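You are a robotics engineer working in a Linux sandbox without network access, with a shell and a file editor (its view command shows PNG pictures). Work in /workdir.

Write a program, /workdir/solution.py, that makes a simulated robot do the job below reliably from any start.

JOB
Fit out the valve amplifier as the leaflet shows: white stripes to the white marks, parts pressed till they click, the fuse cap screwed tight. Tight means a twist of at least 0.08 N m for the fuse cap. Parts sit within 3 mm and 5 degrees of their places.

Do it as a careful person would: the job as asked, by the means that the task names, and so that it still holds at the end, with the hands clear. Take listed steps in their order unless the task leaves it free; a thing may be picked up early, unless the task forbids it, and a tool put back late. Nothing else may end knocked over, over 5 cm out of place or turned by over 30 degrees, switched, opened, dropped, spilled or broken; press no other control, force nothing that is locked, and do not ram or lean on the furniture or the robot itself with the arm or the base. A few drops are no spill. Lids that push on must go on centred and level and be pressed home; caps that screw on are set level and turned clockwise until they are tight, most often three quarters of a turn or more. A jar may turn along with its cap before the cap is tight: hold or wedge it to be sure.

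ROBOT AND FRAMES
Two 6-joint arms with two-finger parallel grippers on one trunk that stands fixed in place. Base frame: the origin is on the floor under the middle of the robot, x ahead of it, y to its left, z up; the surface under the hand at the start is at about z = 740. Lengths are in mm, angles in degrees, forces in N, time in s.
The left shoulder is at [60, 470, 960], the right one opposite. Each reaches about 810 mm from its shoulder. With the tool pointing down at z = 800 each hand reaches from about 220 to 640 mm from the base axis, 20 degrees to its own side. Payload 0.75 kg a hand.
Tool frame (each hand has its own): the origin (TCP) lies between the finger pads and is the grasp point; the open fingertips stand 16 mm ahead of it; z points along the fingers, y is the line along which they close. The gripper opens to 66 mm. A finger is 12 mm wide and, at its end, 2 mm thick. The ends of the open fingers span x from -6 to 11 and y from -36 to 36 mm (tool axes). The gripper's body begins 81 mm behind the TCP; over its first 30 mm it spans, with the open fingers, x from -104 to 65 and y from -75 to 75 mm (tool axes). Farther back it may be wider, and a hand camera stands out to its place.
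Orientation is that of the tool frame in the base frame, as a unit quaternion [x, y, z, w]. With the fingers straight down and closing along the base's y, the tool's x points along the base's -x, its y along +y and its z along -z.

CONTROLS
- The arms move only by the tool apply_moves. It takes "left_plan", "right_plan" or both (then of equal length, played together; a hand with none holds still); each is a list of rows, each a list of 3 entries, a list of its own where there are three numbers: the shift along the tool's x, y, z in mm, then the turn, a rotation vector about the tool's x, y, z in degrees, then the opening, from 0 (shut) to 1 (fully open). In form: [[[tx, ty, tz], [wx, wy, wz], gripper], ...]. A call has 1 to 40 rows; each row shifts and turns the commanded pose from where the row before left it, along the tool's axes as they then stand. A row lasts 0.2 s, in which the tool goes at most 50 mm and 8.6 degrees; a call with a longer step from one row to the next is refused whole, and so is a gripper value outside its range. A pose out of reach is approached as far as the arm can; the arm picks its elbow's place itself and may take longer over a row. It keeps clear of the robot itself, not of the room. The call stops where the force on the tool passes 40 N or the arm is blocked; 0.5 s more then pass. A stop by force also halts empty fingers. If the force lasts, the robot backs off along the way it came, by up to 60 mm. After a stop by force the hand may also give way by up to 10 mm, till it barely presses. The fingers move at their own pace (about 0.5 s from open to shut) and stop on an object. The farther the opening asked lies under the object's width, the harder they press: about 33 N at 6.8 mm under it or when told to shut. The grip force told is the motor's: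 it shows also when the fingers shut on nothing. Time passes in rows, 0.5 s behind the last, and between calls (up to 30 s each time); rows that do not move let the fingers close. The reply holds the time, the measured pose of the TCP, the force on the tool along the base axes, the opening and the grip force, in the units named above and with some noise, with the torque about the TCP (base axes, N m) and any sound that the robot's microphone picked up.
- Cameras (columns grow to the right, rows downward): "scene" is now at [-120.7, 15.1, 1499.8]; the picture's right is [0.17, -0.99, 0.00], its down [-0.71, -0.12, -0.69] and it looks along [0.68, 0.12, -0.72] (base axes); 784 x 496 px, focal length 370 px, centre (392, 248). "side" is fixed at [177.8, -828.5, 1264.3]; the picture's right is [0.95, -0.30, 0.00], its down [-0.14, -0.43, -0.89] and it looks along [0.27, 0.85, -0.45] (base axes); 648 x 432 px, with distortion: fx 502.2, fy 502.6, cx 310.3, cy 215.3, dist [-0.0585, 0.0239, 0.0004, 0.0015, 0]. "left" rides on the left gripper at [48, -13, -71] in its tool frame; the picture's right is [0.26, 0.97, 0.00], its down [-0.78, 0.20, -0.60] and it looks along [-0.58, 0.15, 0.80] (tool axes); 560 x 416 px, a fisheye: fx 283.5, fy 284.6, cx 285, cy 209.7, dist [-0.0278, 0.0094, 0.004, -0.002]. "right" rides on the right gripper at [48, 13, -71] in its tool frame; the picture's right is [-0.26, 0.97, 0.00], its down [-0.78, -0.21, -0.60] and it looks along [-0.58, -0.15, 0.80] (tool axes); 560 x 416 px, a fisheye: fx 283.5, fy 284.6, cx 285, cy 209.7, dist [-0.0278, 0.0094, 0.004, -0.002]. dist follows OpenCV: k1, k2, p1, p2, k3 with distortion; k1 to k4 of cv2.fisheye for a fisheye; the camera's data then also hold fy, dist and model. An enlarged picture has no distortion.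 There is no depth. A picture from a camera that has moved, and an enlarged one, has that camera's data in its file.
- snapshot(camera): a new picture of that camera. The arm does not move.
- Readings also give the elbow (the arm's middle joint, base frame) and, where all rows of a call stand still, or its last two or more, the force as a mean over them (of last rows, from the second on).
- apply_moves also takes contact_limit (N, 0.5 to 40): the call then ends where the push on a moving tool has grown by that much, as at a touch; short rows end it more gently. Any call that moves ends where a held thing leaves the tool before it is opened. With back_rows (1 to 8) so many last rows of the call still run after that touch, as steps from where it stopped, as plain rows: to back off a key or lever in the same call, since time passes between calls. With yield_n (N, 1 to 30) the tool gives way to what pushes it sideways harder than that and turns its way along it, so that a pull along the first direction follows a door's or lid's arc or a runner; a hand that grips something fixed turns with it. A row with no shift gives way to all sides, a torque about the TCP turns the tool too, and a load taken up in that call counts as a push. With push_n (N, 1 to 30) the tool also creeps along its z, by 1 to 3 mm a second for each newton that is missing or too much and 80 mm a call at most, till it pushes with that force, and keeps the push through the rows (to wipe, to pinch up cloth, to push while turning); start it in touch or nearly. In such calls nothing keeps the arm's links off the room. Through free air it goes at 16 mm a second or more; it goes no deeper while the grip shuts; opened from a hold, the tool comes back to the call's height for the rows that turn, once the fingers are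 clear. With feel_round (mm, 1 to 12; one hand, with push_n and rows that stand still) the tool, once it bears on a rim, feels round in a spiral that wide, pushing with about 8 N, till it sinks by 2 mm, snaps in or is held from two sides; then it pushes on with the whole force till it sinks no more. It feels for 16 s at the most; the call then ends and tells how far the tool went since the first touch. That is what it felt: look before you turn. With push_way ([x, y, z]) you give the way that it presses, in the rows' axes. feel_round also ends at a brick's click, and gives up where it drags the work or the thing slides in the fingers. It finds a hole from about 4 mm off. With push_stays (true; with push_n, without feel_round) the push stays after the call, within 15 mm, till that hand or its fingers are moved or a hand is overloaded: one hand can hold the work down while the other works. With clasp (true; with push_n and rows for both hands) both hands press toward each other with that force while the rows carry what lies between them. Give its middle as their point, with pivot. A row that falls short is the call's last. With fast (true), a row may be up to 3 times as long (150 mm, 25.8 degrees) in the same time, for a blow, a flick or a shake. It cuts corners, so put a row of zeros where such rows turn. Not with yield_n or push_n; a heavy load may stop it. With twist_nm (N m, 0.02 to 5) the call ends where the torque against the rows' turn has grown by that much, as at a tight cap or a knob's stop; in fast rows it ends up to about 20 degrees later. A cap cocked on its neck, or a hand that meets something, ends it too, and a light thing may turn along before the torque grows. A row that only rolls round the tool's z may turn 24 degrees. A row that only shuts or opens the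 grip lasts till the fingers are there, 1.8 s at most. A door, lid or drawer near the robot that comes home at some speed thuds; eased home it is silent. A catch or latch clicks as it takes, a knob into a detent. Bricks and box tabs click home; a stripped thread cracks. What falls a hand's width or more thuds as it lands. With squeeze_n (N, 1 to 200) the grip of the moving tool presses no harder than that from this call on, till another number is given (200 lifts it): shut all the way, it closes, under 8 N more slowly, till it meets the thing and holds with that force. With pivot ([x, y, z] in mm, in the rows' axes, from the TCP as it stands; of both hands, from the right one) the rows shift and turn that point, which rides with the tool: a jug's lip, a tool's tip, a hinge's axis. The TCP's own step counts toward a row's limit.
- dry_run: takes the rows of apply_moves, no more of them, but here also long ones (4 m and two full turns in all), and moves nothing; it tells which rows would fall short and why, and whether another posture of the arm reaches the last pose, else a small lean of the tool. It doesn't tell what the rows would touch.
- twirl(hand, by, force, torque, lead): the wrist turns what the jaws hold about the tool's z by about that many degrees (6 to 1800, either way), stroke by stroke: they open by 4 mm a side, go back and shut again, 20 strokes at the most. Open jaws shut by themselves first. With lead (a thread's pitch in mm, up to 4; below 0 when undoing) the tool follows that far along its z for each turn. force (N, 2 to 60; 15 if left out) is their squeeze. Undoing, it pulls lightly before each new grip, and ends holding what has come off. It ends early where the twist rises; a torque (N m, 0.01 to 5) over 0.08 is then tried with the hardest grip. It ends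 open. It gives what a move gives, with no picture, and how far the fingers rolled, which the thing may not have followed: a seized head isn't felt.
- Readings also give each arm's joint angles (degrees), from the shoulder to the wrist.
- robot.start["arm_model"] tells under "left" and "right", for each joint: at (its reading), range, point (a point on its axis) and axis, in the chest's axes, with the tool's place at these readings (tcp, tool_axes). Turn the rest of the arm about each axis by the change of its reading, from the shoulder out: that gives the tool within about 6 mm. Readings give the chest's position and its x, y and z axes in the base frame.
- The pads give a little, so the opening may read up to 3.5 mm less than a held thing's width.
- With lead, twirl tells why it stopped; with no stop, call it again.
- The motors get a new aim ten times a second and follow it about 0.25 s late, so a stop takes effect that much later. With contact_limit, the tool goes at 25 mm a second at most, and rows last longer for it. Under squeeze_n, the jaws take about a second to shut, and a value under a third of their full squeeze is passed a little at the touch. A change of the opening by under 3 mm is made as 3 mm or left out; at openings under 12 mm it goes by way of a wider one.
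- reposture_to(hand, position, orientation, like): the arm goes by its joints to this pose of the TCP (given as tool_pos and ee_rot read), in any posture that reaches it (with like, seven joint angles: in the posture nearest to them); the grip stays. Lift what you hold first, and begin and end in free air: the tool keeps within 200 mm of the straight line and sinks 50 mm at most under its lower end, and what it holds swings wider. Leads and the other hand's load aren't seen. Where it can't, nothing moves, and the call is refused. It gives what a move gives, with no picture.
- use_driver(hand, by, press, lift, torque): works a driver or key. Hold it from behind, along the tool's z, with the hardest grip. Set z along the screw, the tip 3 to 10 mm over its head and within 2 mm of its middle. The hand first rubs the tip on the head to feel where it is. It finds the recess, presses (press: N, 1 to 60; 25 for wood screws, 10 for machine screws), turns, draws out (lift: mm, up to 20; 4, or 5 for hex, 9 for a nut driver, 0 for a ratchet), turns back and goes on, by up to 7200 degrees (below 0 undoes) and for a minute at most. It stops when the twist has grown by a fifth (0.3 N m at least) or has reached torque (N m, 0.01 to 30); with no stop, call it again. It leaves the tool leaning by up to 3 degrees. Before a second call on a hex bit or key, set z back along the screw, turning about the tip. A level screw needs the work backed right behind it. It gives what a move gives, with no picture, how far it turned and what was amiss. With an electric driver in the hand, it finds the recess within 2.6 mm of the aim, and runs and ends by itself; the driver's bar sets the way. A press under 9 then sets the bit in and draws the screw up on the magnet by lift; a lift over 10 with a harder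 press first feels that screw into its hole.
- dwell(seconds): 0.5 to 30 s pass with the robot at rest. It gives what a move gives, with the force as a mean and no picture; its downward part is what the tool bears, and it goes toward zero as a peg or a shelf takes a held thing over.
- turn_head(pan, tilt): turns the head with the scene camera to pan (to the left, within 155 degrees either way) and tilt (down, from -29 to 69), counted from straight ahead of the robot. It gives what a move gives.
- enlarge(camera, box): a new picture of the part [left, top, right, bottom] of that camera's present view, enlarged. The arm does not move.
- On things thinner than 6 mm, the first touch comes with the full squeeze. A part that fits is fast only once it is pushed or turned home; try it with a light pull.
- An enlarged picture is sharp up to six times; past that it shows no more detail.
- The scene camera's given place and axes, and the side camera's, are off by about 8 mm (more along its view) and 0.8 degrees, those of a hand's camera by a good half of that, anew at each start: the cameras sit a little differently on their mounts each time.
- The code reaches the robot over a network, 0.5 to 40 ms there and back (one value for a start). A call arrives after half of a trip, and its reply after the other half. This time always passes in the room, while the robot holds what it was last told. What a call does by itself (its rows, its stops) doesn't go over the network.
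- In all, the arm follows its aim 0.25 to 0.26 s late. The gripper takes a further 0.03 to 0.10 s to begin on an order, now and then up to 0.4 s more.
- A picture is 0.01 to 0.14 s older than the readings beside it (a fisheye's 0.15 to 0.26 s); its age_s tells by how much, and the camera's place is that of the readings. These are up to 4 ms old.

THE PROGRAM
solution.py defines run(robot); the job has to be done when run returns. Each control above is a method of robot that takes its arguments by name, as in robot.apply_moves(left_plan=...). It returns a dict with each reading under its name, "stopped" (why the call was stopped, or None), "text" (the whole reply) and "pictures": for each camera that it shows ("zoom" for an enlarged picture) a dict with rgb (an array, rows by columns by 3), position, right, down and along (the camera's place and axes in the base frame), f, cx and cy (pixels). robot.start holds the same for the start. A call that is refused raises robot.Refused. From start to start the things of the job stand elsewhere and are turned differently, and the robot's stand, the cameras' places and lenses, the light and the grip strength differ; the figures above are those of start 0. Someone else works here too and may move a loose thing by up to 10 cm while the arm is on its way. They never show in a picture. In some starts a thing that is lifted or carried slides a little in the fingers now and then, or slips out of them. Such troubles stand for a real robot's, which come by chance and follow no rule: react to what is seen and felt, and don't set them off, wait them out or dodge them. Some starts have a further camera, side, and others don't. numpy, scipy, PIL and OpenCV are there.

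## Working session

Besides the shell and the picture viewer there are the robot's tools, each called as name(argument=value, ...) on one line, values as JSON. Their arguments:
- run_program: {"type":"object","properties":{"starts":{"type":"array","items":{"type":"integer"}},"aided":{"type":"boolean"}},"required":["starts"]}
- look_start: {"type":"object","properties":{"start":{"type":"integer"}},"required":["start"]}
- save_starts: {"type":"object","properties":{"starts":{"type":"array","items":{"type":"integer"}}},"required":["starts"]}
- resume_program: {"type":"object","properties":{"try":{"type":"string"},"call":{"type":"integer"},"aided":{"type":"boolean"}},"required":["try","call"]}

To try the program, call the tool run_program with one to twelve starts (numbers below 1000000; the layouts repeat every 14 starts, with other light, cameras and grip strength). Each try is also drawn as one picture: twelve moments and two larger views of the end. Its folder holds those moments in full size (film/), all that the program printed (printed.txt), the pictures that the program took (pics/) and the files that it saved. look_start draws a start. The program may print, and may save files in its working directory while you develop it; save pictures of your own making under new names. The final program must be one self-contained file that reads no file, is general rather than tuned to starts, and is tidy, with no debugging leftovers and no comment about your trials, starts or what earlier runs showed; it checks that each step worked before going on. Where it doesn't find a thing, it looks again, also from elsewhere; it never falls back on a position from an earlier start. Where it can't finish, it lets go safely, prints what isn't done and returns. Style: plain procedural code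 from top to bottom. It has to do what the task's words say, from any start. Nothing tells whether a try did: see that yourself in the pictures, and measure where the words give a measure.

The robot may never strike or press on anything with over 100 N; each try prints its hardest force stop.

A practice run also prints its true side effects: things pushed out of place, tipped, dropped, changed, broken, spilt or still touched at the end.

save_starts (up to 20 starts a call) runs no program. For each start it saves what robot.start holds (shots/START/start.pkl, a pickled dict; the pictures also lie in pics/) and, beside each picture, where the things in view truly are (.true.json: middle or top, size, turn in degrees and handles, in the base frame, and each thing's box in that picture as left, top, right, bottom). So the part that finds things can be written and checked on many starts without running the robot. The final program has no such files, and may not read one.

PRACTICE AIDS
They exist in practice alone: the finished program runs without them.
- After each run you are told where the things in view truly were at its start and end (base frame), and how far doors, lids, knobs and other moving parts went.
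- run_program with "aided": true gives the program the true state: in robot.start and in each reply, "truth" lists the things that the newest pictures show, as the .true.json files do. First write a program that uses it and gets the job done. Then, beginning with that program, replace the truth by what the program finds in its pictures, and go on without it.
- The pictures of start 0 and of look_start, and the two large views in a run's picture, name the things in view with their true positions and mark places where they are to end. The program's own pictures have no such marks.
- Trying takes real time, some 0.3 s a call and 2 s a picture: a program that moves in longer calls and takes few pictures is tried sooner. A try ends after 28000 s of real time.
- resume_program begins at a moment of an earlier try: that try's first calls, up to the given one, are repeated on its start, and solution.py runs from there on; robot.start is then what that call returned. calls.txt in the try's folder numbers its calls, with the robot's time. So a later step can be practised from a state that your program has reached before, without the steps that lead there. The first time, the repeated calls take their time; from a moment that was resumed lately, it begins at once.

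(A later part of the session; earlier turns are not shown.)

```bash
cd /workdir; cat src/50_find.py src/55_room.py
```

```text
# ---------------------------------------------------------------------------------------------
# Finding the parts
# ---------------------------------------------------------------------------------------------
def plan_view(views, low, high, parts=(), scale=4 / 3):
    """Pictures taken from one place, joined and redrawn as a camera there sees the table that looks straight down;
    low and high are the corners (x, y) and scale the pixels to a millimetre. Known things are covered up."""
    width, height = np.round((np.array(high) - low) * scale).astype(int)
    xs, ys = low[0] + (np.arange(width) + 0.5) / scale, high[1] - (np.arange(height) + 0.5) / scale
    total, weights = np.zeros((height, width, 3), np.float32), np.zeros((height, width), np.float32)
    for view in views:
        for rows in np.array_split(np.arange(height), 12):
            pixels = project(view, np.stack(np.meshgrid(xs, ys[rows], [LYING]), -1)[:, :, 0])
            weight = np.clip(np.minimum(pixels, view.size - pixels).min(-1) / 20, 1e-4, 1)
            total[rows] += sample(view.raw, pixels) * weight[..., None]
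            weights[rows] += weight
    total /= weights[..., None]
    eye = view.camera[:3, 3]
    plan = view_of({"rgb": total, "f": scale * (eye[2] - LYING), "cx": (eye[0] - low[0]) * scale,
                    "cy": (high[1] - eye[1]) * scale}, frame(eye) @ rx(180))
    body, *features = chassis_solids()
    plan.free, plan.covers = (weights > 0.05).astype(np.float32), [body]
    cover_up(plan, view.robot + features + bodies(parts))
    return plan


def cover_up(plan, solids, left=0):
    """Leave the solids' places in a plan view out of the search: wholly, or with some left, for edges only."""
    covered = np.zeros(plan.free.shape, np.uint8)
    for solid in solids:
        if (solid.points[:, 2] < plan.camera[2, 3] - 20).all():
            corners = cv2.convexHull(np.round(project(plan, solid.points)).astype(np.int32))
            cv2.fillConvexPoly(covered, corners, 1)
            cv2.polylines(covered, [corners], True, 1, 4)
    plan.free[covered > 0] *= left


def soft(value, zero, one):
    return np.clip((value - zero) / (one - zero), 0, 1)


def disc(radius):
    return cv2.getStructuringElement(cv2.MORPH_ELLIPSE, (2 * radius + 1, 2 * radius + 1))


def colours(view):
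    """For each colour that the parts have, how much (0 to 1) each pixel is of it."""
    if "colours" not in view.maps:
        r, g, b = np.log(view.rgb + 8).transpose(2, 0, 1)
        light = view.rgb.mean(2) / TABLE_GREY
        green, blue = soft(g - np.maximum(r, b), 0.06, 0.17), soft(b - np.maximum(r, g), 0.25, 0.5)
        plain = soft(np.maximum(np.maximum(r, g), b) - np.minimum(np.minimum(r, g), b), 0.45, 0.28)
        grey = plain * (1 - green)
        smooth = cv2.GaussianBlur(g, (0, 0), 2)
        shaded = soft(np.hypot(*np.gradient(smooth)), 0.002, 0.007)
        view.maps["colours"] = {
            "blue": blue, "yellow": soft(np.minimum(r, g) - b, 0.6, 0.9) * soft(r - g, 0.55, 0.4),
            "rust": soft(r - g, 0.35, 0.6) * soft(g - b, 0, 0.18), "dark": soft(light, 0.75, 0.5) * grey,
            "grey": grey * soft(light, 0.3, 0.5), "glass": plain * soft(light, 1.15, 0.85) * soft(light, 0.25, 0.4),
            "shaded": cv2.blur(shaded, (5, 5)), "pale": grey * soft(light, 1.2, 1.45), "green": green}
    return view.maps["colours"]


def paint_points(kind, T, eye):
    """For each of the part's colours, points in its middle that should show it."""
    across = unit(np.cross(T[:3, 2], eye - T[:3, 3]))
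    return [(colour, np.array([T[:3, 3] + z * T[:3, 2] + s * half * across
                               for z in np.linspace(z0, z1, 5) for s in (-1, 0, 1)]))
            for colour, z0, z1, half in kind.paint]


def paint_score(plan, kind, T):
    score = 1
    for colour, points in paint_points(kind, T, plan.camera[:3, 3]):
        pixels = project(plan, points)
        seen = inside(plan, pixels) & (sample(plan.free, pixels) > 0.1)
        score *= 0.1 + 0.9 * (sample(colours(plan)[colour], pixels) @ seen) / max(seen.sum(), 5)
    return score ** (1 / len(kind.paint))


def resting(kind, stance, x, y, yaw):
    """The pose of a part on a mat whose middle is over x, y."""
    if stance == "lying":
        return shift(x, y, MAT + 0.95 * kind.radius) @ rz(yaw) @ ry(90) @ shift(z=-kind.height / 2)
    T = shift(x, y, MAT + 1.15 * kind.pins) @ rz(yaw)
    return flipped(kind, T) if stance == "inverted" else T


def flipped(kind, T):
    return T @ shift(z=kind.height) @ ry(180)


def yaws_of(kind, stance):
    """The turns about the vertical in which a part at rest looks different."""
    if stance == "lying" or kind is COVER:
        return range(0, 180 if kind in (COVER, SCREEN, FUSE) else 360, 10)
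    return range(0, 360, 20) if kind in KNOBS and stance == "standing" else [0]


def slid_sum(layers, cells, weights, rows, columns, border):
    """The weighted sum of the layers' values at the cells, for every shift in rows and columns."""
    total = np.zeros((len(rows), len(columns)), np.float32)
    for layer, (i, j), weight in zip(layers, np.clip(cells, -border, border) + border, weights):
        total += weight * layer[rows[0] + j:rows[-1] + 1 + j, columns[0] + i:columns[-1] + 1 + i]
    return total


def rough_places(plan, kind, stance, count, cell=4, border=60):
    """The likeliest poses of a part in a plan view, by sliding its outline and colours over it."""
    eye = plan.camera[:3, 3]
    shrink = lambda image: np.pad(cv2.blur(image, (cell, cell))[cell // 2::cell, cell // 2::cell], border)
    free = shrink(np.floor(plan.free))
    edges = np.pad(edge_maps(plan, cell), [(0, 0)] + [(border - 1, border - 1)] * 2) * free + 0.1 * (1 - free)
    paints = {colour: shrink(colours(plan)[colour] * np.ceil(plan.free)) for colour, *_ in kind.paint}
    height, width = np.array(edges.shape[1:]) - 2 * border
    blocks = lambda n: np.array_split(np.arange(n), int(n * cell / max(0.22 * plan.f, 55)) + 1)
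    yaws = yaws_of(kind, stance)
    score = np.zeros((len(yaws), height, width), np.float32)
    whole = Record(**{**vars(plan), "free": None, "covers": [], "size": plan.size + 2000, "centre": plan.centre + 1000})
    level = carry(resting(kind, stance, 0, 0, 0), Z * kind.height / 2)[2]
    for rows, columns in itertools.product(blocks(height), blocks(width)):
        pixel = np.array([columns.mean(), rows.mean()]) * cell + cell // 2
        around = np.s_[rows[0] + border - 15:rows[-1] + border + 15, columns[0] + border - 15:columns[-1] + border + 15]
        if any((layer[around] > 0.4).sum() < 3 for layer in paints.values()):
            continue
        for k, yaw in enumerate(yaws):
            T = resting(kind, stance, *on_level(plan, pixel, level)[:2], yaw)
            to_cells = lambda pixels: np.round((pixels - pixel) / cell).astype(int)
            traced = trace(whole, kind.outline, T, np.zeros((1, 6)))
            edge = slid_sum([edges[i] for i in edge_layers(traced)], to_cells(traced.pixels - 1000),
                            traced.weight / traced.weight.sum(), rows, columns, border)
            for colour, points in paint_points(kind, T, eye):
                edge = edge * (0.1 + slid_sum([paints[colour]] * 15, to_cells(project(plan, points)), [0.06] * 15,
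                                              rows, columns, border)) ** (1 / len(kind.paint))
            score[k, rows[0]:rows[-1] + 1, columns[0]:columns[-1] + 1] = edge
    places = []
    for _ in range(count):
        k, j, i = np.unravel_index(score.argmax(), score.shape)
        if score[k, j, i] > 0.02:
            x, y, _ = on_level(plan, np.array([i, j]) * cell + cell // 2, level)
            places.append(resting(kind, stance, x, y, yaws[k]))
        alike = np.arange(k - 3, k + 4) % len(yaws) if kind in LONG + [COVER] else slice(None)
        score[alike, max(j - 4, 0):j + 5, max(i - 4, 0):i + 5] = -1
    return places


def middle_of(kind, T):
    return carry(T, Z * kind.height / 2)


def leeway(kind, stance, T, slide, rise, swing=7):
    """How a part at rest may differ from the pose T."""
    middle = middle_of(kind, T)
    if stance == "lying":
        return freedom(frame(middle) @ rz(heading(T[:3, 2])), (slide, slide, rise), (0, 6, swing))
    lean = 5 if kind.pins else 2 if kind is COVER else 0.7
    return freedom(frame(middle), (slide, slide, rise), (lean, lean, swing * (len(yaws_of(kind, stance)) > 1)))


def floor_under(point):
    return MAT if any((np.abs(carry(inv(T), point)[:2]) < (160, 140)).all() for T in world.trays) else TABLE


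def on_deck(kind, T):
    return (np.abs(carry(inv(world.chassis), middle_of(kind, T))[:2]) < (148, 98)).all()


def matched(view, kind, stance, T, tries=0, slide=4, rise=None):
    """The part as it fits a view near T, with scores of 0 to 1 for its edges alone and with its colours."""
    found = fit([view], kind.outline, T, leeway(kind, stance, T, slide, rise or 1.2 + 1.3 * (stance == "lying")), tries)
    whole = kind.outline(carry(inv(found.pose), view.camera[:3, 3]))[:, 9].sum()
    edges = min(found.score, found.support / (0.6 * whole))
    score = edges * paint_score(view, kind, found.pose)
    if kind is FUSE and stance == "lying":      # so small a thing is easily matched by chance
        score *= score
    return Record(kind=kind, stance=stance, pose=found.pose, edges=edges, score=score)


def on_its_floor(plan, kind, T):
    """The pose T, which is meant for a mat, moved along the line of sight to what the part rests on."""
    ray = middle_of(kind, T) - plan.camera[:3, 3]
    high, low = (shift(*ray * (floor - MAT) / ray[2]) @ T for floor in (DECK, floor_under(middle_of(kind, T))))
    return high if on_deck(kind, high) else low


def solids_of(part):
    return placed(part.pose, part.kind.solids)


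def bodies(parts):
    return [solids_of(part)[0] for part in parts]


def overlaps(part, solids):
    axis = carry(part.pose, np.outer(np.linspace(0.15, 0.85, 6) * part.kind.height, Z))
    return any(depth_outside(solid, axis).min() < 0.3 * part.kind.radius for solid in solids)


def near_stand(kind, T):
    return norm(world.stands[kind is FUSE][:, :2] - T[:2, 3], axis=1).min() < 4 + kind.radius


def candidates(plan, kind, stances, count):
    """Parts of a kind that the plan view may show."""
    found = []
    for stance in stances:
        places = [on_its_floor(plan, kind, T) for T in rough_places(plan, kind, stance, count)]
        if stance == "standing" and kind.pins:
            places = [T for T in places if near_stand(kind, T)]
        quick = sorted([(matched(plan, kind, stance, T), T) for T in places], key=lambda pair: -pair[0].score)
        found += [part for part, _ in quick]
        found += [matched(plan, kind, stance, T, 4) for part, T in quick[:count // 2] if part.score > 0.1]
    return found


def likeliest(found, wanted, others):
    """The best candidates, so many of each kind, that overlap neither each other, nor some other parts, nor the
    chassis. One counts for less where a hand has failed to find its like."""
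    taken, wanted, kept = chassis_solids() + bodies(others), list(wanted), []
    failures = lambda part: sum(other.kind is part.kind and overlaps(part, bodies([other])) for other in world.refuted)
    found = [Record(**{**vars(part), "score": part.score * 0.55 ** failures(part)}) for part in found]
    for part in sorted(found, key=lambda part: -part.score):
        if part.kind in wanted and part.score > 0.2 and not overlaps(part, taken + bodies(kept)):
            wanted.remove(part.kind)
            kept.append(part)
    return kept


def is_clear(part):
    """Whether a part's score is one that chance doesn't give."""
    return part.score > (0.38 if part.kind in LONG else 0.55) or part.edges > 0.7 and part.score > 0.35


def patches(mask):
    """The pixels of a mask's largest patches, the largest first."""
    _, labels, sizes, _ = cv2.connectedComponentsWithStats(mask.astype(np.uint8))
    return [np.argwhere(labels == 1 + i)[:, ::-1] for i in np.argsort(-sizes[1:, 4])[:6]]


def squared(points):
    """The four poses of the level rectangle round some points."""
    (x, y), _, turn = cv2.minAreaRect(points[:, :2].astype(np.float32))
    return [shift(x, y, points[0, 2]) @ rz(turn + quarter) for quarter in (0, 90, 180, 270)]


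def find_trays(plan):
    """The two trays and their ring stands."""
    mat = cv2.morphologyEx((colours(plan)["green"] > 0.5).astype(np.uint8), cv2.MORPH_OPEN, disc(9))
    mat = cv2.morphologyEx(mat, cv2.MORPH_CLOSE, disc(16))
    left = np.arange(len(mat))[:, None] < project(plan, world.chassis[:3, 3])[1]
    trays = []
    for half, stands, guesses in ((left, STANDS, world.trays[:1]), (~left, FUSE_STAND, world.trays[1:])):
        guesses += [T for patch in patches(mat * half)[:1] for T in squared(on_level(plan, patch[::7], MAT))]
        if not guesses:
            raise Trouble("a tray is not in view")
        edges = tray_edges(stands)
        found = [fit([plan], lambda eye: edges, T, freedom(T, (6, 6, 0), (0, 0, 2))) for T in guesses]
        trays.append(max(found, key=lambda f: f.support).pose)
    world.trays, world.stands, world.tray_solids = trays, [], []
    for T, stands in zip(trays, (STANDS, FUSE_STAND)):
        world.stands.append(carry(T, [(x, y, 0) for x, y, *_ in stands]))
        solids = placed(T, TRAY_SOLIDS + [drum(r, 0, h, (x, y)) for x, y, r, _, h in stands])
        world.tray_solids += solids
        cover_up(plan, solids[1:5] + solids[5:] * (stands is STANDS), 0.4)


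def bench():
    """The span (in y) of the table that the trays and what lies between them take up."""
    edges = np.vstack([carry(T, TRAY_SOLIDS[0].points) for T in world.trays])[:, 1]
    return edges.min(), edges.max()


def on_bench(part, margin):
    low, high = bench()
    return low - margin < middle_of(part.kind, part.pose)[1] < high + margin


def find_leaflet(plan):
    """The leaflet, which stands at the back of the table."""
    pale = cv2.erode(cv2.morphologyEx(colours(plan)["pale"], cv2.MORPH_CLOSE, disc(2)), disc(4))
    pages = [on_level(plan, patch[::5], TABLE) for patch in patches(pale > 0.5) if len(patch) > 900]
    pages, world.backdrop = [page for page in pages if page[:, 0].min() > 680], []
    if pages:
        paper = np.vstack(pages)
        world.backdrop = [hull(np.vstack([paper + offset for offset in ([-6, 0, 0], [150, 0, 0], [150, 0, 300], [54, 0, 300])]))]
        cover_up(plan, [hull(np.vstack([paper + 15 * X, paper + [150, 0, 1]]))])


def find_parts(plan, wanted, former=()):
    """The loose parts (so many of each kind) in a plan view: first those that show clearly in their usual stances,
    then the best of the rest, in any stance or as they were seen before."""
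    parts, wanted, doubtful = [], list(wanted), []
    for kind in [kind for kind in SEARCH_ORDER if kind in wanted]:
        found = candidates(plan, kind, STANCES[kind][0], 6 + 3 * wanted.count(kind))
        if kind is FUSE:        # it hardly shows, but its stand does
            found = [matched(plan, FUSE, "standing", resting(FUSE, "standing", *world.stands[1][0, :2], 0), 0, 1)]
            found[0].score += 0.45 * inside(plan, project(plan, found[0].pose[:3, 3]))
        doubtful += found
        for part in filter(is_clear, likeliest([part for part in found if on_bench(part, 70)], wanted, parts)):
            cover_up(plan, bodies([part]))
            wanted.remove(kind)
            parts.append(part)
    for kind in set(wanted):
        doubtful += candidates(plan, kind, sum(STANCES[kind], []), 9)
    doubtful = [part for part in doubtful if on_bench(part, 20)]
    doubtful += [Record(**{**vars(part), "score": 0.33}) for part in former]
    return parts + likeliest(doubtful, wanted, parts)


# ---------------------------------------------------------------------------------------------
# Keeping clear. What is on the table is a map of heights, also kept grown by several margins.
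# ---------------------------------------------------------------------------------------------
MAP_CORNER, MAP_SIZE = np.array([100, -700]), np.array([850, 1450])
MARGINS = (0, 1, 2, 3, 5, 8, 12, 20)
PALM_POINTS = {hand: np.vstack([skin(hull(s.points + 5 * np.sign(s.points - s.middle)), 20) for s in PALM[hand]])
               for hand in HANDS}
FINGER_POINTS = np.array([(x, y, z) for z in (16.5, 13, 9, 4, -2, -9, -17, -26, -36, -48, -60)
                          for sizes in [[np.interp(-z, -FINGER[:, 0], column) for column in FINGER.T]]
                          for x in np.linspace(*sizes[1:3], 3) for y in sizes[3:]])
HOME = {hand: posture(hand, shift(270, -SIDE[hand] * 500, 1030) @ rz(SIDE[hand] * 10) @ DOWN) for hand in HANDS}


def chassis_solids():
    return placed(world.chassis, CHASSIS_SOLIDS + [solid for part in world.fitted for solid in solids_of(part)])


def map_room(*left_out):
    """Draw the maps of heights anew, without some loose parts."""
    top = np.full(MAP_SIZE, TABLE, np.float32)
    loose = [solid for part in world.loose if part not in left_out for solid in solids_of(part)]
    for solid in chassis_solids() + world.tray_solids + world.backdrop + loose:
        low, high = (np.clip(corner[:2] - MAP_CORNER + extra, 0, MAP_SIZE).astype(int)
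                     for corner, extra in ((solid.points.min(0), 0), (solid.points.max(0), 2)))
        x, y = (np.arange(low[i], high[i]) + MAP_CORNER[i] for i in (0, 1))
        a, b, c, d = solid.planes.T
        c = np.where(np.abs(c) < 1e-6, 1e-6, c)
        levels = -(x[:, None, None] * a + y[:, None] * b + d) / c
        above, below = levels[..., c > 0].min(-1), levels[..., c < 0].max(-1)
        patch = top[low[0]:high[0], low[1]:high[1]]
        patch[:] = np.maximum(patch, np.where(above >= below, above, 0))
    world.heights = [top]
    for margin in range(1, MARGINS[-1] + 1):
        top = cv2.dilate(top, disc(1) if margin % 2 else np.ones((3, 3), np.uint8)) + np.float32(0.4)
        world.heights += [top] if margin in MARGINS else []


def clearance(points):
    """For each set of points, the widest margin that it keeps, or minus how deep it sinks in."""
    cells = np.clip(np.round(points[..., :2] - MAP_CORNER).astype(int), 0, MAP_SIZE - 1)
    cells, z = cells[..., 0] * MAP_SIZE[1] + cells[..., 1], points[..., 2]
    room = np.minimum((z - world.heights[0].ravel()[cells]).min(-1), 0)
    for margin, heights in zip(MARGINS[1:], world.heights[1:]):
        free = room >= 0
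        room[free] = np.where((z[free] > heights.ravel()[cells[free]]).all(-1), margin, room[free])
    return room


def crowding(room):
    """The cost of so small a clearance."""
    return np.interp(room, [-12, -4, 0, 1, 2, 3, 5, 8], [60, 16, 5, 3, 1.8, 1, 0.3, 0])


def hand_points(hand, width):
    finger = FINGER_POINTS + [0, width / 2, 0]
    return np.vstack([finger, finger * [1, -1, 1], PALM_POINTS[hand]])


def arm_points(hand, q, width, load=None):
    """Points of the hand, of what it holds and round the forearm."""
    frames = links(hand, q)
    held = [carry(frames[-1] @ load.pose, load.kind.points)] if load else []
    return np.vstack([carry(frames[-1], hand_points(hand, width)), *held, carry(frames[2] @ ry(90), FOREARM_POINTS)])


FOREARM_POINTS = np.vstack([ring_points(42, z, 8) for z in range(0, 340, 30)])


def arm_solids(hand, q, width, load=None):
    T = forward(hand, q)
    return hand_solids(hand, T, width) + forearm_solids(hand, q) + (placed(T, solids_of(load)) if load else [])


def way_is_free(hand, corners, width, load, others):
    """Whether the arm keeps clear of the table's things, the trunk and some other solids along the way."""
    path = np.vstack([corners[0], paced(hand, corners, 20, 5)])
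    points = np.array([arm_points(hand, q, width, load) for q in path])
    travelled = np.r_[0, np.cumsum(norm(np.diff(points[:, :len(FINGER_POINTS)], axis=0), axis=2).max(1))]
    away = np.array([travelled, travelled[-1] - travelled])
    for kept, wanted in ((clearance(points), 20), (gap(points[:, ::2], others), 35)):
        if (kept < np.minimum((kept[[0, -1], None] + 0.1 * away - 4).min(0), wanted)).any():
            return False
    ahead = points[:, :-len(FOREARM_POINTS), 0].min(1)
    return ahead.min() > min(60, ahead[0] - 5, ahead[-1] - 5)


def raised(hand, q, height):
    """The posture with the tool so much higher, and nearer to the shoulder if need be."""
    T = shift(z=height) @ forward(hand, q)
    inward = unit((SHOULDER[hand] - T[:3, 3]) * [1, 1, 0])
    found = posture(hand, np.array([shift(*inward * d) @ T for d in range(0, 100, 10)]))
    return next((p for p in found if np.abs(p - q).max() < 70), q)


def travel(hand, goal, rest=1):
    """Take the arm to a posture by a free way."""
    if np.isnan(goal).any():
        raise Trouble("a place is out of reach")
    start, arm, other = joints(hand), arms[hand], arms[OTHER[hand]]
    others = arm_solids(OTHER[hand], joints(OTHER[hand]), other.width, other.load)
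    ways = [[raised(hand, start, a), raised(hand, goal, b)] for a, b in
            ((0, 0), (50, 0), (0, 50), (60, 60), (120, 50), (50, 120), (130, 130), (200, 200))]
    ways += [[raised(hand, start, a), HOME[hand], raised(hand, goal, a)] for a in (0, 70, 150)]
    chance = np.random.default_rng(0)
    for height in np.tile([0, 70, 140], 25):
        via = (start + goal) / 2 + chance.normal(size=6) * [25, 20, 20, 35, 20, 50]
        via = np.clip(via, LOWEST + [9, 9, 30, 9, 14, 9], HIGHEST - 9)
        ways.append([raised(hand, start, height), via, raised(hand, goal, height)])
    for way in ways:
        if way_is_free(hand, [start, *way, goal], arm.width, arm.load, others):
            return follow({hand: paced(hand, [start, *way, goal])}, rest)
    raise Trouble("there is no free way for the arm")


def park(*hands):
    for hand in hands:
        if np.abs(joints(hand) - HOME[hand]).max() > 5:
            travel(hand, HOME[hand])


def withdraw(hand, height=40):
    """Take the hand straight up, or else back, as far as it reaches."""
    T = tool(hand)
    for goal in (shift(z=height) @ T, shift(z=height / 2) @ T @ shift(z=-height / 2), T @ shift(z=-height)):
        if np.abs(posture(hand, goal, 1) - joints(hand)).max() < 50:
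            return straight(hand, goal, 10, 0)
```

```bash
cd /workdir; cat src/60_plan.py src/65_start.py
```

```text
# ---------------------------------------------------------------------------------------------
# Choosing grasps. A grasp is the tool's pose in a part's frame, with the pads on the part's axis
# at some height, tilted from "straight down the axis" about the line along which they close.
# ---------------------------------------------------------------------------------------------
# For each kind: the height of the grasp that fits it, those that leave room for that grasp, and others.
GRIPS = {LARGE: (62, (36, 30, 11), (44, 53, 62)), BROWN: (57, (32, 27, 11), (41, 50, 60)),
         SMALL: (45, (18, 13, 8), (25, 33, 42)), CAPACITOR: (47, (20, 13), (28, 37, 46)),
         SCREEN: (62, (38, 33, 43), (22, 54)), GREY_KNOB: (12.5, (5,), ()), BLACK_KNOB: (12.5, (5,), ()),
         CAP: (15, (7,), ()), FUSE: (31, (10, 5), (16,)), COVER: (40, (), ())}
SPINS = {COVER: (0, 180), **{kind: range(0, 360, 30) for kind in (CAPACITOR, SCREEN, CAP, FUSE)}}


def width_at(kind, height):
    return 2 * np.interp(height, *np.array(kind.profile).T[::-1])


def grasps(heights, tilts, turns, depths=(8,)):
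    """Rows of height, tilt, turn and depth (of the part's axis along the tool's z), and their poses."""
    poses = (np.array([shift(z=h) for h in heights])[:, None, None, None]
             @ np.array([rz(turn) for turn in turns])[:, None]
             @ np.array([ry(tilt) @ DOWN for tilt in tilts])[:, None, None]
             @ np.array([shift(-PAD[0], 0, -depth) for depth in depths]))
    return np.array(list(itertools.product(heights, tilts, turns, depths)), float), poses.reshape(-1, 4, 4)


def pose_costs(hand, poses, width, ways):
    """The cost of working at each of the tool's poses, which it comes to and leaves by the ways (shifts)."""
    q = posture(hand, poses)
    cost = strain(q)
    for way in ways:
        far = posture(hand, way(poses), 2)
        cost[~(np.abs(far - q).max(-1) < 60)] = np.inf
    able = np.isfinite(cost)
    if able.any():
        cost[able] += crowding(clearance(carry(poses[able], hand_points(hand, width))))
    return cost


def best_pose(hand, poses, extra, width, ways):
    """The index and the cost of the cheapest of the poses, each of which costs so much extra."""
    least = extra + strain(posture(hand, poses))
    order, best = np.argsort(least)[:(least < 40).sum()], (0, np.inf)
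    for first in range(0, len(order), 400):
        batch = order[first:first + 400]
        if least[batch[0]] >= best[1]:
            break
        cost = extra[batch] + pose_costs(hand, poses[batch], width, ways)
        best = min(best, (batch[cost.argmin()], cost.min()), key=lambda pair: pair[1])
    return best


def lifted(height):
    return lambda poses: shift(z=height) @ poses


def backed(distance):
    return lambda poses: poses @ shift(z=-distance)


def seat_costs(hand, job, holds):
    """The cost of fitting a job's part with each of the grasps; some reach should be left for corrections."""
    seat, tilt = world.chassis @ job.pose, atan2(holds[:, 2, 0], -holds[:, 2, 2])
    over, farther = lifted(job.rims[0] + 25), shift(*12 * unit((seat[:3, 3] - SHOULDER[hand]) * [1, 1, 0]))
    cost = pose_costs(hand, seat @ holds, width_at(job.kind, GRIPS[job.kind][0]) + 7, [over])
    cost += np.minimum(strain(posture(hand, farther @ over(seat @ holds))), 6)
    return cost + (tilt / 18) ** 2 + np.maximum(tilt, 0) / 10 + np.where(np.abs(tilt) > 56, np.inf, 0)


def seat_grasps(hand, job):
    """The grasps with which a hand can fit a job's part, and their costs, cheapest first."""
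    _, holds = grasps([GRIPS[job.kind][0]], range(-48, 49, 6), (90, 270) if job.kind is COVER else range(0, 360, 15))
    cost = seat_costs(hand, job, holds)
    order = np.argsort(cost)[:(cost < 18).sum()]
    return holds[order], cost[order]


def spun(kind, holds):
    """For each grasp, all that are as good as it on a part that looks the same when turned."""
    return np.array([rz(spin) for spin in SPINS.get(kind, [0])]) @ holds[:, None]


def cheapest(options):
    return min((option for option in options if option.cost < 40), key=lambda option: option.cost, default=None)


def pick_options(hand, part, holds, extra, width, aside=0, **more):
    """The best of the grasps (which cost so much extra and lie so far aside) with the fingers opened more and less."""
    poses, options = part.pose @ holds, []
    extra = extra + np.nan_to_num(np.abs(posture(hand, poses) - joints(hand)).max(-1)) / 250
    for room in (12, 7) if len(holds) else ():
        opening = min(width + room, OPENING)
        tight = np.interp(room / 2 - np.abs(aside), (-2.5, 0.5, 3.5, 6), (7, 2.5, 0.7, 0))
        i, cost = best_pose(hand, poses, extra + tight, opening, [backed(25), lifted(30)])
        options.append(Record(hand=hand, part=part, hold=holds[i], cost=cost, opening=opening, width=width, **more))
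    return options


def leaning(holds, cost, leans):
    """The grasps leaned sideways by each of some angles, with the room left to the upper finger, and their costs."""
    holds = [shift(z=abs(lean) / 8) @ holds @ shift(*PAD) @ rx(lean) @ shift(*-PAD - (0, lean / 7, abs(lean) / 4))
             for lean in leans]
    return np.vstack(holds), np.concatenate([cost + abs(lean) / 2.5 for lean in leans])


def picks_to_fit(hand, part, seats):
    """Picks of a standing part with the grasps (and their costs) by which the hand can fit it."""
    holds, width = spun(part.kind, seats[0][:80]), width_at(part.kind, GRIPS[part.kind][0])
    return pick_options(hand, part, holds.reshape(-1, 4, 4), np.repeat(seats[1][:80], holds.shape[1]), width, fits=True)


def upright(part):
    """Whether a part is one to take from above, as it is to be fitted."""
    return part.kind not in LONG and part.stance == "standing"


def picks_to_move(hand, part):
    """Picks of any part that is only to be set down elsewhere."""
    if not upright(part):
        return picks_across(hand, part, 0)
    height = GRIPS[part.kind][0]
    rows, holds = grasps([height], range(-48, 49, 6), (90, 270) if part.kind is COVER else range(0, 360, 15))
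    holds, cost = leaning(holds, ((rows[:, 1] + 24) / 18) ** 2, (0, -6, 6, -12, 12, -17, 17) if part.kind is COVER else [0])
    return pick_options(hand, part, holds, cost, width_at(part.kind, height), fits=False)


def picks_across(hand, part, again=7):
    """Picks of a part across its body or by its foot; again: the cost of one that leaves no room at its top."""
    up, lying = heading(part.pose[2, :3]), part.stance == "lying"
    tilts = [s * tilt for tilt in (range(140, 181, 10) if part.stance == "inverted" else range(40, 141, 10)) for s in (-1, 1)]
    turns = [up + side + flip for side in range(-51, 52, 3) for flip in (0, 180)] if lying else range(0, 360, 20)
    asides = np.array([0, -3, 3, -6, 6] if lying else [0])
    nudges = np.array([rz(up) @ shift(y=aside) @ rz(-up) for aside in asides])
    _, low, high = GRIPS[part.kind]
    options = []
    for rank, height in enumerate(low + high):
        rows, holds = grasps([height], tilts, turns, (13, 14.5) if part.kind is FUSE else (6, 10, 13))
        poses = part.pose @ holds
        tilt, slope = np.abs(rows[:, 1]), 90 - acos(np.abs(poses[:, 2, 1]))
        passable = (height in low) & (tilt > 75) & ((tilt < 105) | (part.kind is not SCREEN))
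        extra = (((tilt - 95) / 35) ** 2 + (slope / 22) ** 2 + np.interp(rows[:, 3], (6, 10, 13), (0, 0.4, 2))
                 + again * ~passable + 0.3 * rank)
        able = (poses[:, 2, 2] < -0.3) & np.isfinite(strain(posture(hand, poses, 0)))
        options += pick_options(hand, part, (nudges[:, None] @ holds[able]).reshape(-1, 4, 4),
                                np.tile(extra[able], len(asides)), width_at(part.kind, height),
                                np.repeat(asides, able.sum()), fits=False)
    return options


def best_pick(parts, choose, *left_out):
    """The cheapest way to pick up one of the parts; choose(hand, part) tells the ways there are."""
    options = []
    for part in parts:
        map_room(part, *left_out)
        options += [option for hand in HANDS for option in choose(hand, part)]
    map_room()
    return cheapest(options)


def best_push(hand, part, way):
    """The pose from which shut fingertips best push a lying part sideways by a shift, and its cost."""
    middle, radius = middle_of(part.kind, part.pose), width_at(part.kind, part.kind.height / 2) / 2
    rows = np.array(list(itertools.product((0, 15, 30), range(0, 60, 10), range(0, 360, 30), (-20, 0, 20))))
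    poses = np.array([aimed(hand, middle - (radius * cos(rise) + 3) * unit(way) + radius * sin(rise) * Z, *lean)
                      for rise, *lean in rows]) @ shift(*-TIP)
    map_room(part)
    later = pose_costs(hand, shift(*way) @ poses, 0, [lifted(30)])
    later += 3 * crowding(clearance(carry(shift(*way + 3 * Z) @ part.pose, part.kind.points)[None]))
    map_room()
    i, cost = best_pose(hand, poses, later / 2 + rows[:, 0] / 30, 0, [lifted(25), backed(25)])
    return poses[i], cost


def free_rests(kind, stance, keep_off):
    """Poses in which a part can rest on the table or a mat with room round it."""
    low, high = bench()
    places = np.array([shift(x, y, floor_under((x, y, 0)) - MAT) for x in range(290, 640, 25)
                       for y in np.arange(low + 50, high - 50, 25)])
    rests = (places[:, None] @ np.array([resting(kind, stance, 0, 0, yaw) for yaw in range(0, 360, 30)])).reshape(-1, 4, 4)
    ground = carry(rests, kind.points[::2])
    ground[..., 2] = np.repeat(places[:, 2, 3], 12)[:, None] + MAT + 10
    free = clearance(ground) >= 20
    for solid in keep_off:
        free[free] = gap(ground[free], [solid]) > 15
    return rests[free]


def best_rest(hand, stance, job, keep_off):
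    """Where the hand had best set its load down: if for a job, where a hand can pick it up and fit it."""
    load = arms[hand].load
    rests = free_rests(load.kind, stance, keep_off)
    extra = norm(rests[:, :2, 3] - tool(hand)[:2, 3], axis=1) / 200
    if stance == "lying":
        on_table = rests[:, 2, 3] < TABLE + load.kind.radius + 1
        extra += 4 * on_table + np.maximum(norm(rests[:, :2, 3] - SHOULDER[hand][:2], axis=1) - 500, 0) / 30
        slants = np.array([0, 20, 35, 50])        # held by its top, it is let down foot first
        tips = [shift(load.kind.radius, 0, -load.kind.pins / 2) @ ry(-slant) @ shift(-load.kind.radius, 0, load.kind.pins / 2)
                @ rz(spin - heading(load.pose[2, :3])) for slant in slants for spin in (0, 180)]
        rests, extra = (rests[:, None] @ tips).reshape(-1, 4, 4), (extra[:, None] + np.repeat(slants, 2) / 5).ravel()
    elif job and stance == "standing":
        later = np.full(len(rests), np.inf)
        for taker in HANDS:
            holds, costs = seat_grasps(taker, job)
            spare = grasps(GRIPS[job.kind][:1], range(-48, 1, 6), [90])[1]      # to move it once more
            holds, costs = np.vstack([holds, spare]), np.r_[costs, np.full(len(spare), costs.min(initial=50) + 12)]
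            for i in np.unique(holds[:, 2, 0].round(2), return_index=True)[1]:
                cost = pose_costs(taker, rests @ holds[i], min(load.width + 12, OPENING), [backed(25), lifted(30)])
                later = np.minimum(later, cost + costs[i])
        extra += np.minimum(later, 25)
    i, cost = best_pose(hand, rests @ inv(load.pose), extra, min(load.width + 12, OPENING), [lifted(30)])
    if cost > 40:
        raise Trouble(f"there is no place for the {load.kind.name}")
    return rests[i]


ORIENTATIONS = np.array([frame((0, 0, 0), R) for R in Rotation.random(1500, random_state=1).as_matrix()])


def hands_apart(giver, relative, way_in, opening):
    """The least gap between the hands while one comes to a pose in the other's frame and the other backs off."""
    width = arms[giver].width
    taker = hand_points(OTHER[giver], opening)
    coming = np.array([shift(*way_in * d) @ relative for d in (0, 20, 45)])
    staying = np.array([shift(z=d) @ relative for d in (0, 20, 45)])
    return min(gap(carry(coming, taker), hand_solids(giver, np.eye(4), width)).min(),
               gap(carry(staying, taker), hand_solids(giver, np.eye(4), width + 12)).min())


def meeting(giver, relative, way_in, target):
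    """The best pose of the giver's tool for a handover after which the other arm goes to a posture."""
    taker, load = OTHER[giver], arms[giver].load
    middle = middle_of(load.kind, load.pose)
    places = np.array([shift(x, y, z) for x in (330, 420) for y in (-60, 40, 140) for z in (1010, 1090)])
    poses = (places[:, None] @ ORIENTATIONS @ shift(*-middle)).reshape(-1, 4, 4)
    poses = poses[np.isfinite(strain(posture(giver, poses)))]
    cost, close, apart = 0, {}, {}
    for hand, here, off, near in ((giver, poses, poses @ shift(z=-60), joints(giver)),
                                  (taker, poses @ relative, poses @ shift(*way_in * 55) @ relative, target)):
        q, far = close[hand], apart[hand] = posture(hand, here), posture(hand, off)
        cost = cost + strain(q) + strain(far) + np.nan_to_num((np.abs(q - near) + 3 * np.abs(q - far)).max(-1)) / 120
    for i in np.argsort(cost)[:min(25, (cost < 12).sum())]:
        points = {hand: arm_points(hand, close[hand][i], OPENING, arms[hand].load) for hand in HANDS}
        solids = {hand: arm_solids(hand, close[hand][i], OPENING) + placed(poses[i], solids_of(load)) for hand in HANDS}
        if all(clearance(points[hand][None] - 25 * Z)[0] >= 20 and points[hand][:, 0].min() > 60
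               and gap(points[hand], forearm_solids(OTHER[hand], close[OTHER[hand]][i])) > 30
               and way_is_free(hand, [apart[hand][i], HOME[hand]], OPENING, None, solids[OTHER[hand]]) for hand in HANDS):
            return poses[i], cost[i]
    return None, np.inf


def plan_handover(giver, job):
    """The best way to pass the held part into a grasp with which the other hand can fit it."""
    taker, load = OTHER[giver], arms[giver].load
    width = width_at(job.kind, GRIPS[job.kind][0])
    opening, way_in, options, tried = min(width + 14, OPENING), load.pose[:3, 2], [], []
    for hold, seat_cost in zip(*seat_grasps(taker, job)):
        if options and (len(options) > 7 or seat_cost > cheapest(options).cost - 1):
            break
        if any(np.allclose(hold, variant) for variant in tried):
            continue
        variants = spun(job.kind, hold[None])[0]
        rooms = np.array([hands_apart(giver, load.pose @ variant, way_in, opening) for variant in variants])
        tried += list(variants)
        for i in np.argsort(-rooms)[:min(3, (rooms > 1.5).sum())]:
            pose, cost = meeting(giver, load.pose @ variants[i], way_in, posture(taker, world.chassis @ job.pose @ hold))
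            if pose is not None:
                options.append(Record(pose=pose, hold=variants[i], opening=opening, width=width,
                                      cost=seat_cost + cost + crowding(rooms[i])))
    return cheapest(options)


# ---------------------------------------------------------------------------------------------
# Getting the lie of the land
# ---------------------------------------------------------------------------------------------
FOOTPRINT = np.array([(x, y, 0) for x in (-152, 152) for y in (-100, 100)], float)


def begin(robot):
    state.robot, state.heard, state.lenses = robot, "", robot.start["pictures"]
    world.fitted, world.loose, world.measured, world.refuted, world.trays = [], [], [], [], []
    for hand in HANDS:
        arms[hand] = Record(offsets=np.zeros(7), mount=MOUNT[hand], trim=np.zeros((2, 6)), opening=OPENING, load=None)
    note(robot.start)
    for hand in HANDS:
        reset_aim(hand)
    follow({hand: paced(hand, [joints(hand), HOME[hand]]) for hand in HANDS})
    note(robot.turn_head(pan=2, tilt=47))
    state.head = told_pose(robot.snapshot(camera="scene")["pictures"]["scene"])


def way_to_go(T, goal):
    return norm(carry(goal, FOOTPRINT) - carry(T, FOOTPRINT), axis=1).max()


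def chassis_view(camera, T, points=FOOTPRINT * 1.15):
    view = look(camera, carry(T, points))
    view.covers += placed(T, bodies(world.fitted))
    return view


def find_chassis():
    """Find the chassis anywhere on the table with the scene camera."""
    view = look("scene", np.array([(x, y, DECK) for x in (230, 760) for y in (-170, 280)]))
    r, g, b = view.rgb.transpose(2, 0, 1)
    red = ((r > 1.7 * g) & (r > 1.7 * b) & (r > 60) & (g < 1.35 * b + 8)).astype(np.uint8)
    red = cv2.morphologyEx(cv2.morphologyEx(red, cv2.MORPH_OPEN, disc(1)), cv2.MORPH_CLOSE, disc(4))
    guesses = [shift(15) @ T for patch in patches(red)[:1] for T in squared(on_level(view, patch, DECK))]
    if not guesses:
        raise Trouble("the chassis is not in view")
    view, found = look("scene", ball(guesses[0][:3, 3], 210)[[0, 1, 3, 4]]), []
    for T in guesses:
        view.covers = view.robot + placed(T, bodies(world.fitted))
        found.append(fit([view], chassis_outline, T, freedom(T, (10, 10, 0), (0, 0, 2)), 4, 2))
    best = max(found, key=lambda f: f.support)
    if best.score < 0.3:
        raise Trouble("the chassis is not in view")
    world.chassis = best.pose
    return view


def check_chassis():
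    """Look where the chassis is now; tell by how much it has moved."""
    before = world.chassis
    found = fit([chassis_view("scene", before)], chassis_outline, before, freedom(before, (6, 6, 0), (0, 0, 2)), 4)
    world.chassis = found.pose
    if found.score < 0.4:
        park(*HANDS)
        find_chassis()
    return way_to_go(before, world.chassis)


def aimed(hand, point, tilt, roll, side):
    """The tool's pose at a point, leaning away from the shoulder."""
    return shift(*point) @ rz(heading(point - SHOULDER[hand])) @ ry(-tilt) @ rx(side) @ DOWN @ rz(roll)


def calibrate():
    """Find the joints' offsets and the cameras' places and colour casts from pictures of the fingers and the chassis."""
    state.gains, greys = dict.fromkeys(("scene", *HANDS), 1), {}
    first = camera_sighting(find_chassis(), chassis_outline, world.chassis, 8, 0.7, 4)
    state.first_chassis, state.sightings, state.calibration = world.chassis, [], np.zeros(29)
    for hand in HANDS:
        for opening in (30, OPENING):
            edges = finger_edges(grip(hand, opening))
            view = look(hand, carry(tool(hand), [(10, -48, 16), (10, 48, 16), (-20, 0, -20), (22, 0, 16)]))
            view.covers = []
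            state.sightings.append((hand, None, camera_sighting(view, lambda eye: edges, tool(hand), 4.5, 0.4, 8)))
            solve_calibration()
        for tilt, roll, side, far in ((25, 0, 0, 170), (25, 130, 0, 190), (50, 20, 25, 190), (15, -130, 0, 190),
                                      (40, -30, -30, 150)):
            T = aimed(hand, world.chassis[:3, 3] - [30, SIDE[hand] * 30, 0], tilt, roll, side) @ shift(-25, 0, -far)
            inward = unit(SHOULDER[hand] - T[:3, 3]) * [1, 1, 0]
            postures = posture(hand, np.array([shift(*inward * d) @ T for d in range(0, 300, 10)]))
            for q in postures[postures[:, 4] > 10][:1]:
                follow({hand: paced(hand, [joints(hand), q])}, 2)
                view = chassis_view(hand, world.chassis)
                seen = camera_sighting(view, chassis_outline, world.chassis, 8, 2.5, 6)
                if seen.score > 0.45:
                    state.sightings.append((hand, arms[hand].motors, seen))
                    greys.setdefault(hand, []).append(table_colour(view, view.camera @ inv(seen.camera)))
                misfits = solve_calibration()
        follow({hand: paced(hand, [joints(hand), HOME[hand]])})
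    view = chassis_view("scene", world.chassis)
    seen = camera_sighting(view, chassis_outline, world.chassis, 8, 0.7, 4)
    if seen.score < 0.4 or way_to_go(inv(first.camera), inv(seen.camera)) > 5 or len(misfits) < 11:
        raise Trouble("the chassis did not stay in view")
    state.head, greys["scene"] = world.chassis @ seen.camera, [table_colour(view, view.camera @ inv(seen.camera))]
    state.gains = {camera: TABLE_GREY / np.median(colours_seen, 0) for camera, colours_seen in greys.items()}


def wanted_kinds():
    kinds = [job.kind for job in JOBS if job not in world.fitted]
    for arm in arms.values():
        if arm.load:
            kinds.remove(arm.load.kind)
    return kinds


def survey():
    """Look the whole table over for the trays, the leaflet and the parts that are still to be fitted.
    The part that a hand's camera has just measured keeps that pose."""
    park(*HANDS)
    tiles = (look("scene", np.array([(x, y, LYING) for x in xs for y in ys]))
             for xs in ((240, 540), (510, 830)) for ys in ((200, 570), (-130, 240), (-470, -90)))
    plan = plan_view(tiles, (220, -520), (860, 620))
    find_trays(plan)
    find_leaflet(plan)
    known, wanted = [part for part in world.loose if part in world.measured], wanted_kinds()
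    for part in known:
        wanted.remove(part.kind)
    cover_up(plan, bodies(known))
    found = find_parts(plan, wanted, [part for part in world.loose if part not in known])
    world.loose = known + [part for part in found if is_clear(part) or part.kind is not FUSE or part.stance == "standing"]
    map_room()


def look_down(hand, spot, radius, height):
    """A view from the hand's camera, as steeply from above as it gets, of a patch of the table, or None."""
    eyes = np.array([aimed(hand, spot, tilt, roll, 0) @ shift(-25, 0, -height)
                     for tilt in range(0, 60, 10) for roll in (0, 180)])
    eyes = np.array([along(C[:3, 3], spot - C[:3, 3], C[:3, 0]) for C in eyes @ arms[hand].mount])
    postures = posture(hand, eyes @ inv(arms[hand].mount))
    cost = strain(postures) + (eyes[:, 2, 2] + 1) * 10 + np.nan_to_num(np.abs(postures - joints(hand)).max(1)) / 200
    if not np.isfinite(cost.min()):
        return None
    park(OTHER[hand])
    travel(hand, postures[cost.argmin()], 2)
    return look(hand, ball(spot, radius)[[0, 1, 3, 4]])


def search(kind):
    """Look for a part that the scene camera does not show with the hands' cameras, patch by patch."""
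    side, found = 1 if kind.pins or kind is SCREEN else -1, []
    spots = [(x, side * y, LYING) for y in (230, 430, 0, -230, -430) for x in (620, 380)]
    for spot in np.array([world.chassis[:3, 3], *spots]):
        view = look_down("left" if spot[1] > 0 else "right", spot, 170, 250)
        if view:
            found += find_parts(plan_view([view], spot[:2] - 175, spot[:2] + 175, world.loose), [kind])
        if any(map(is_clear, found)):
            break
    if not found:
        world.refuted = []
        raise Trouble(f"the {kind.name} is not to be seen")
    world.loose.append(max(found, key=lambda part: part.score))
    map_room()
```

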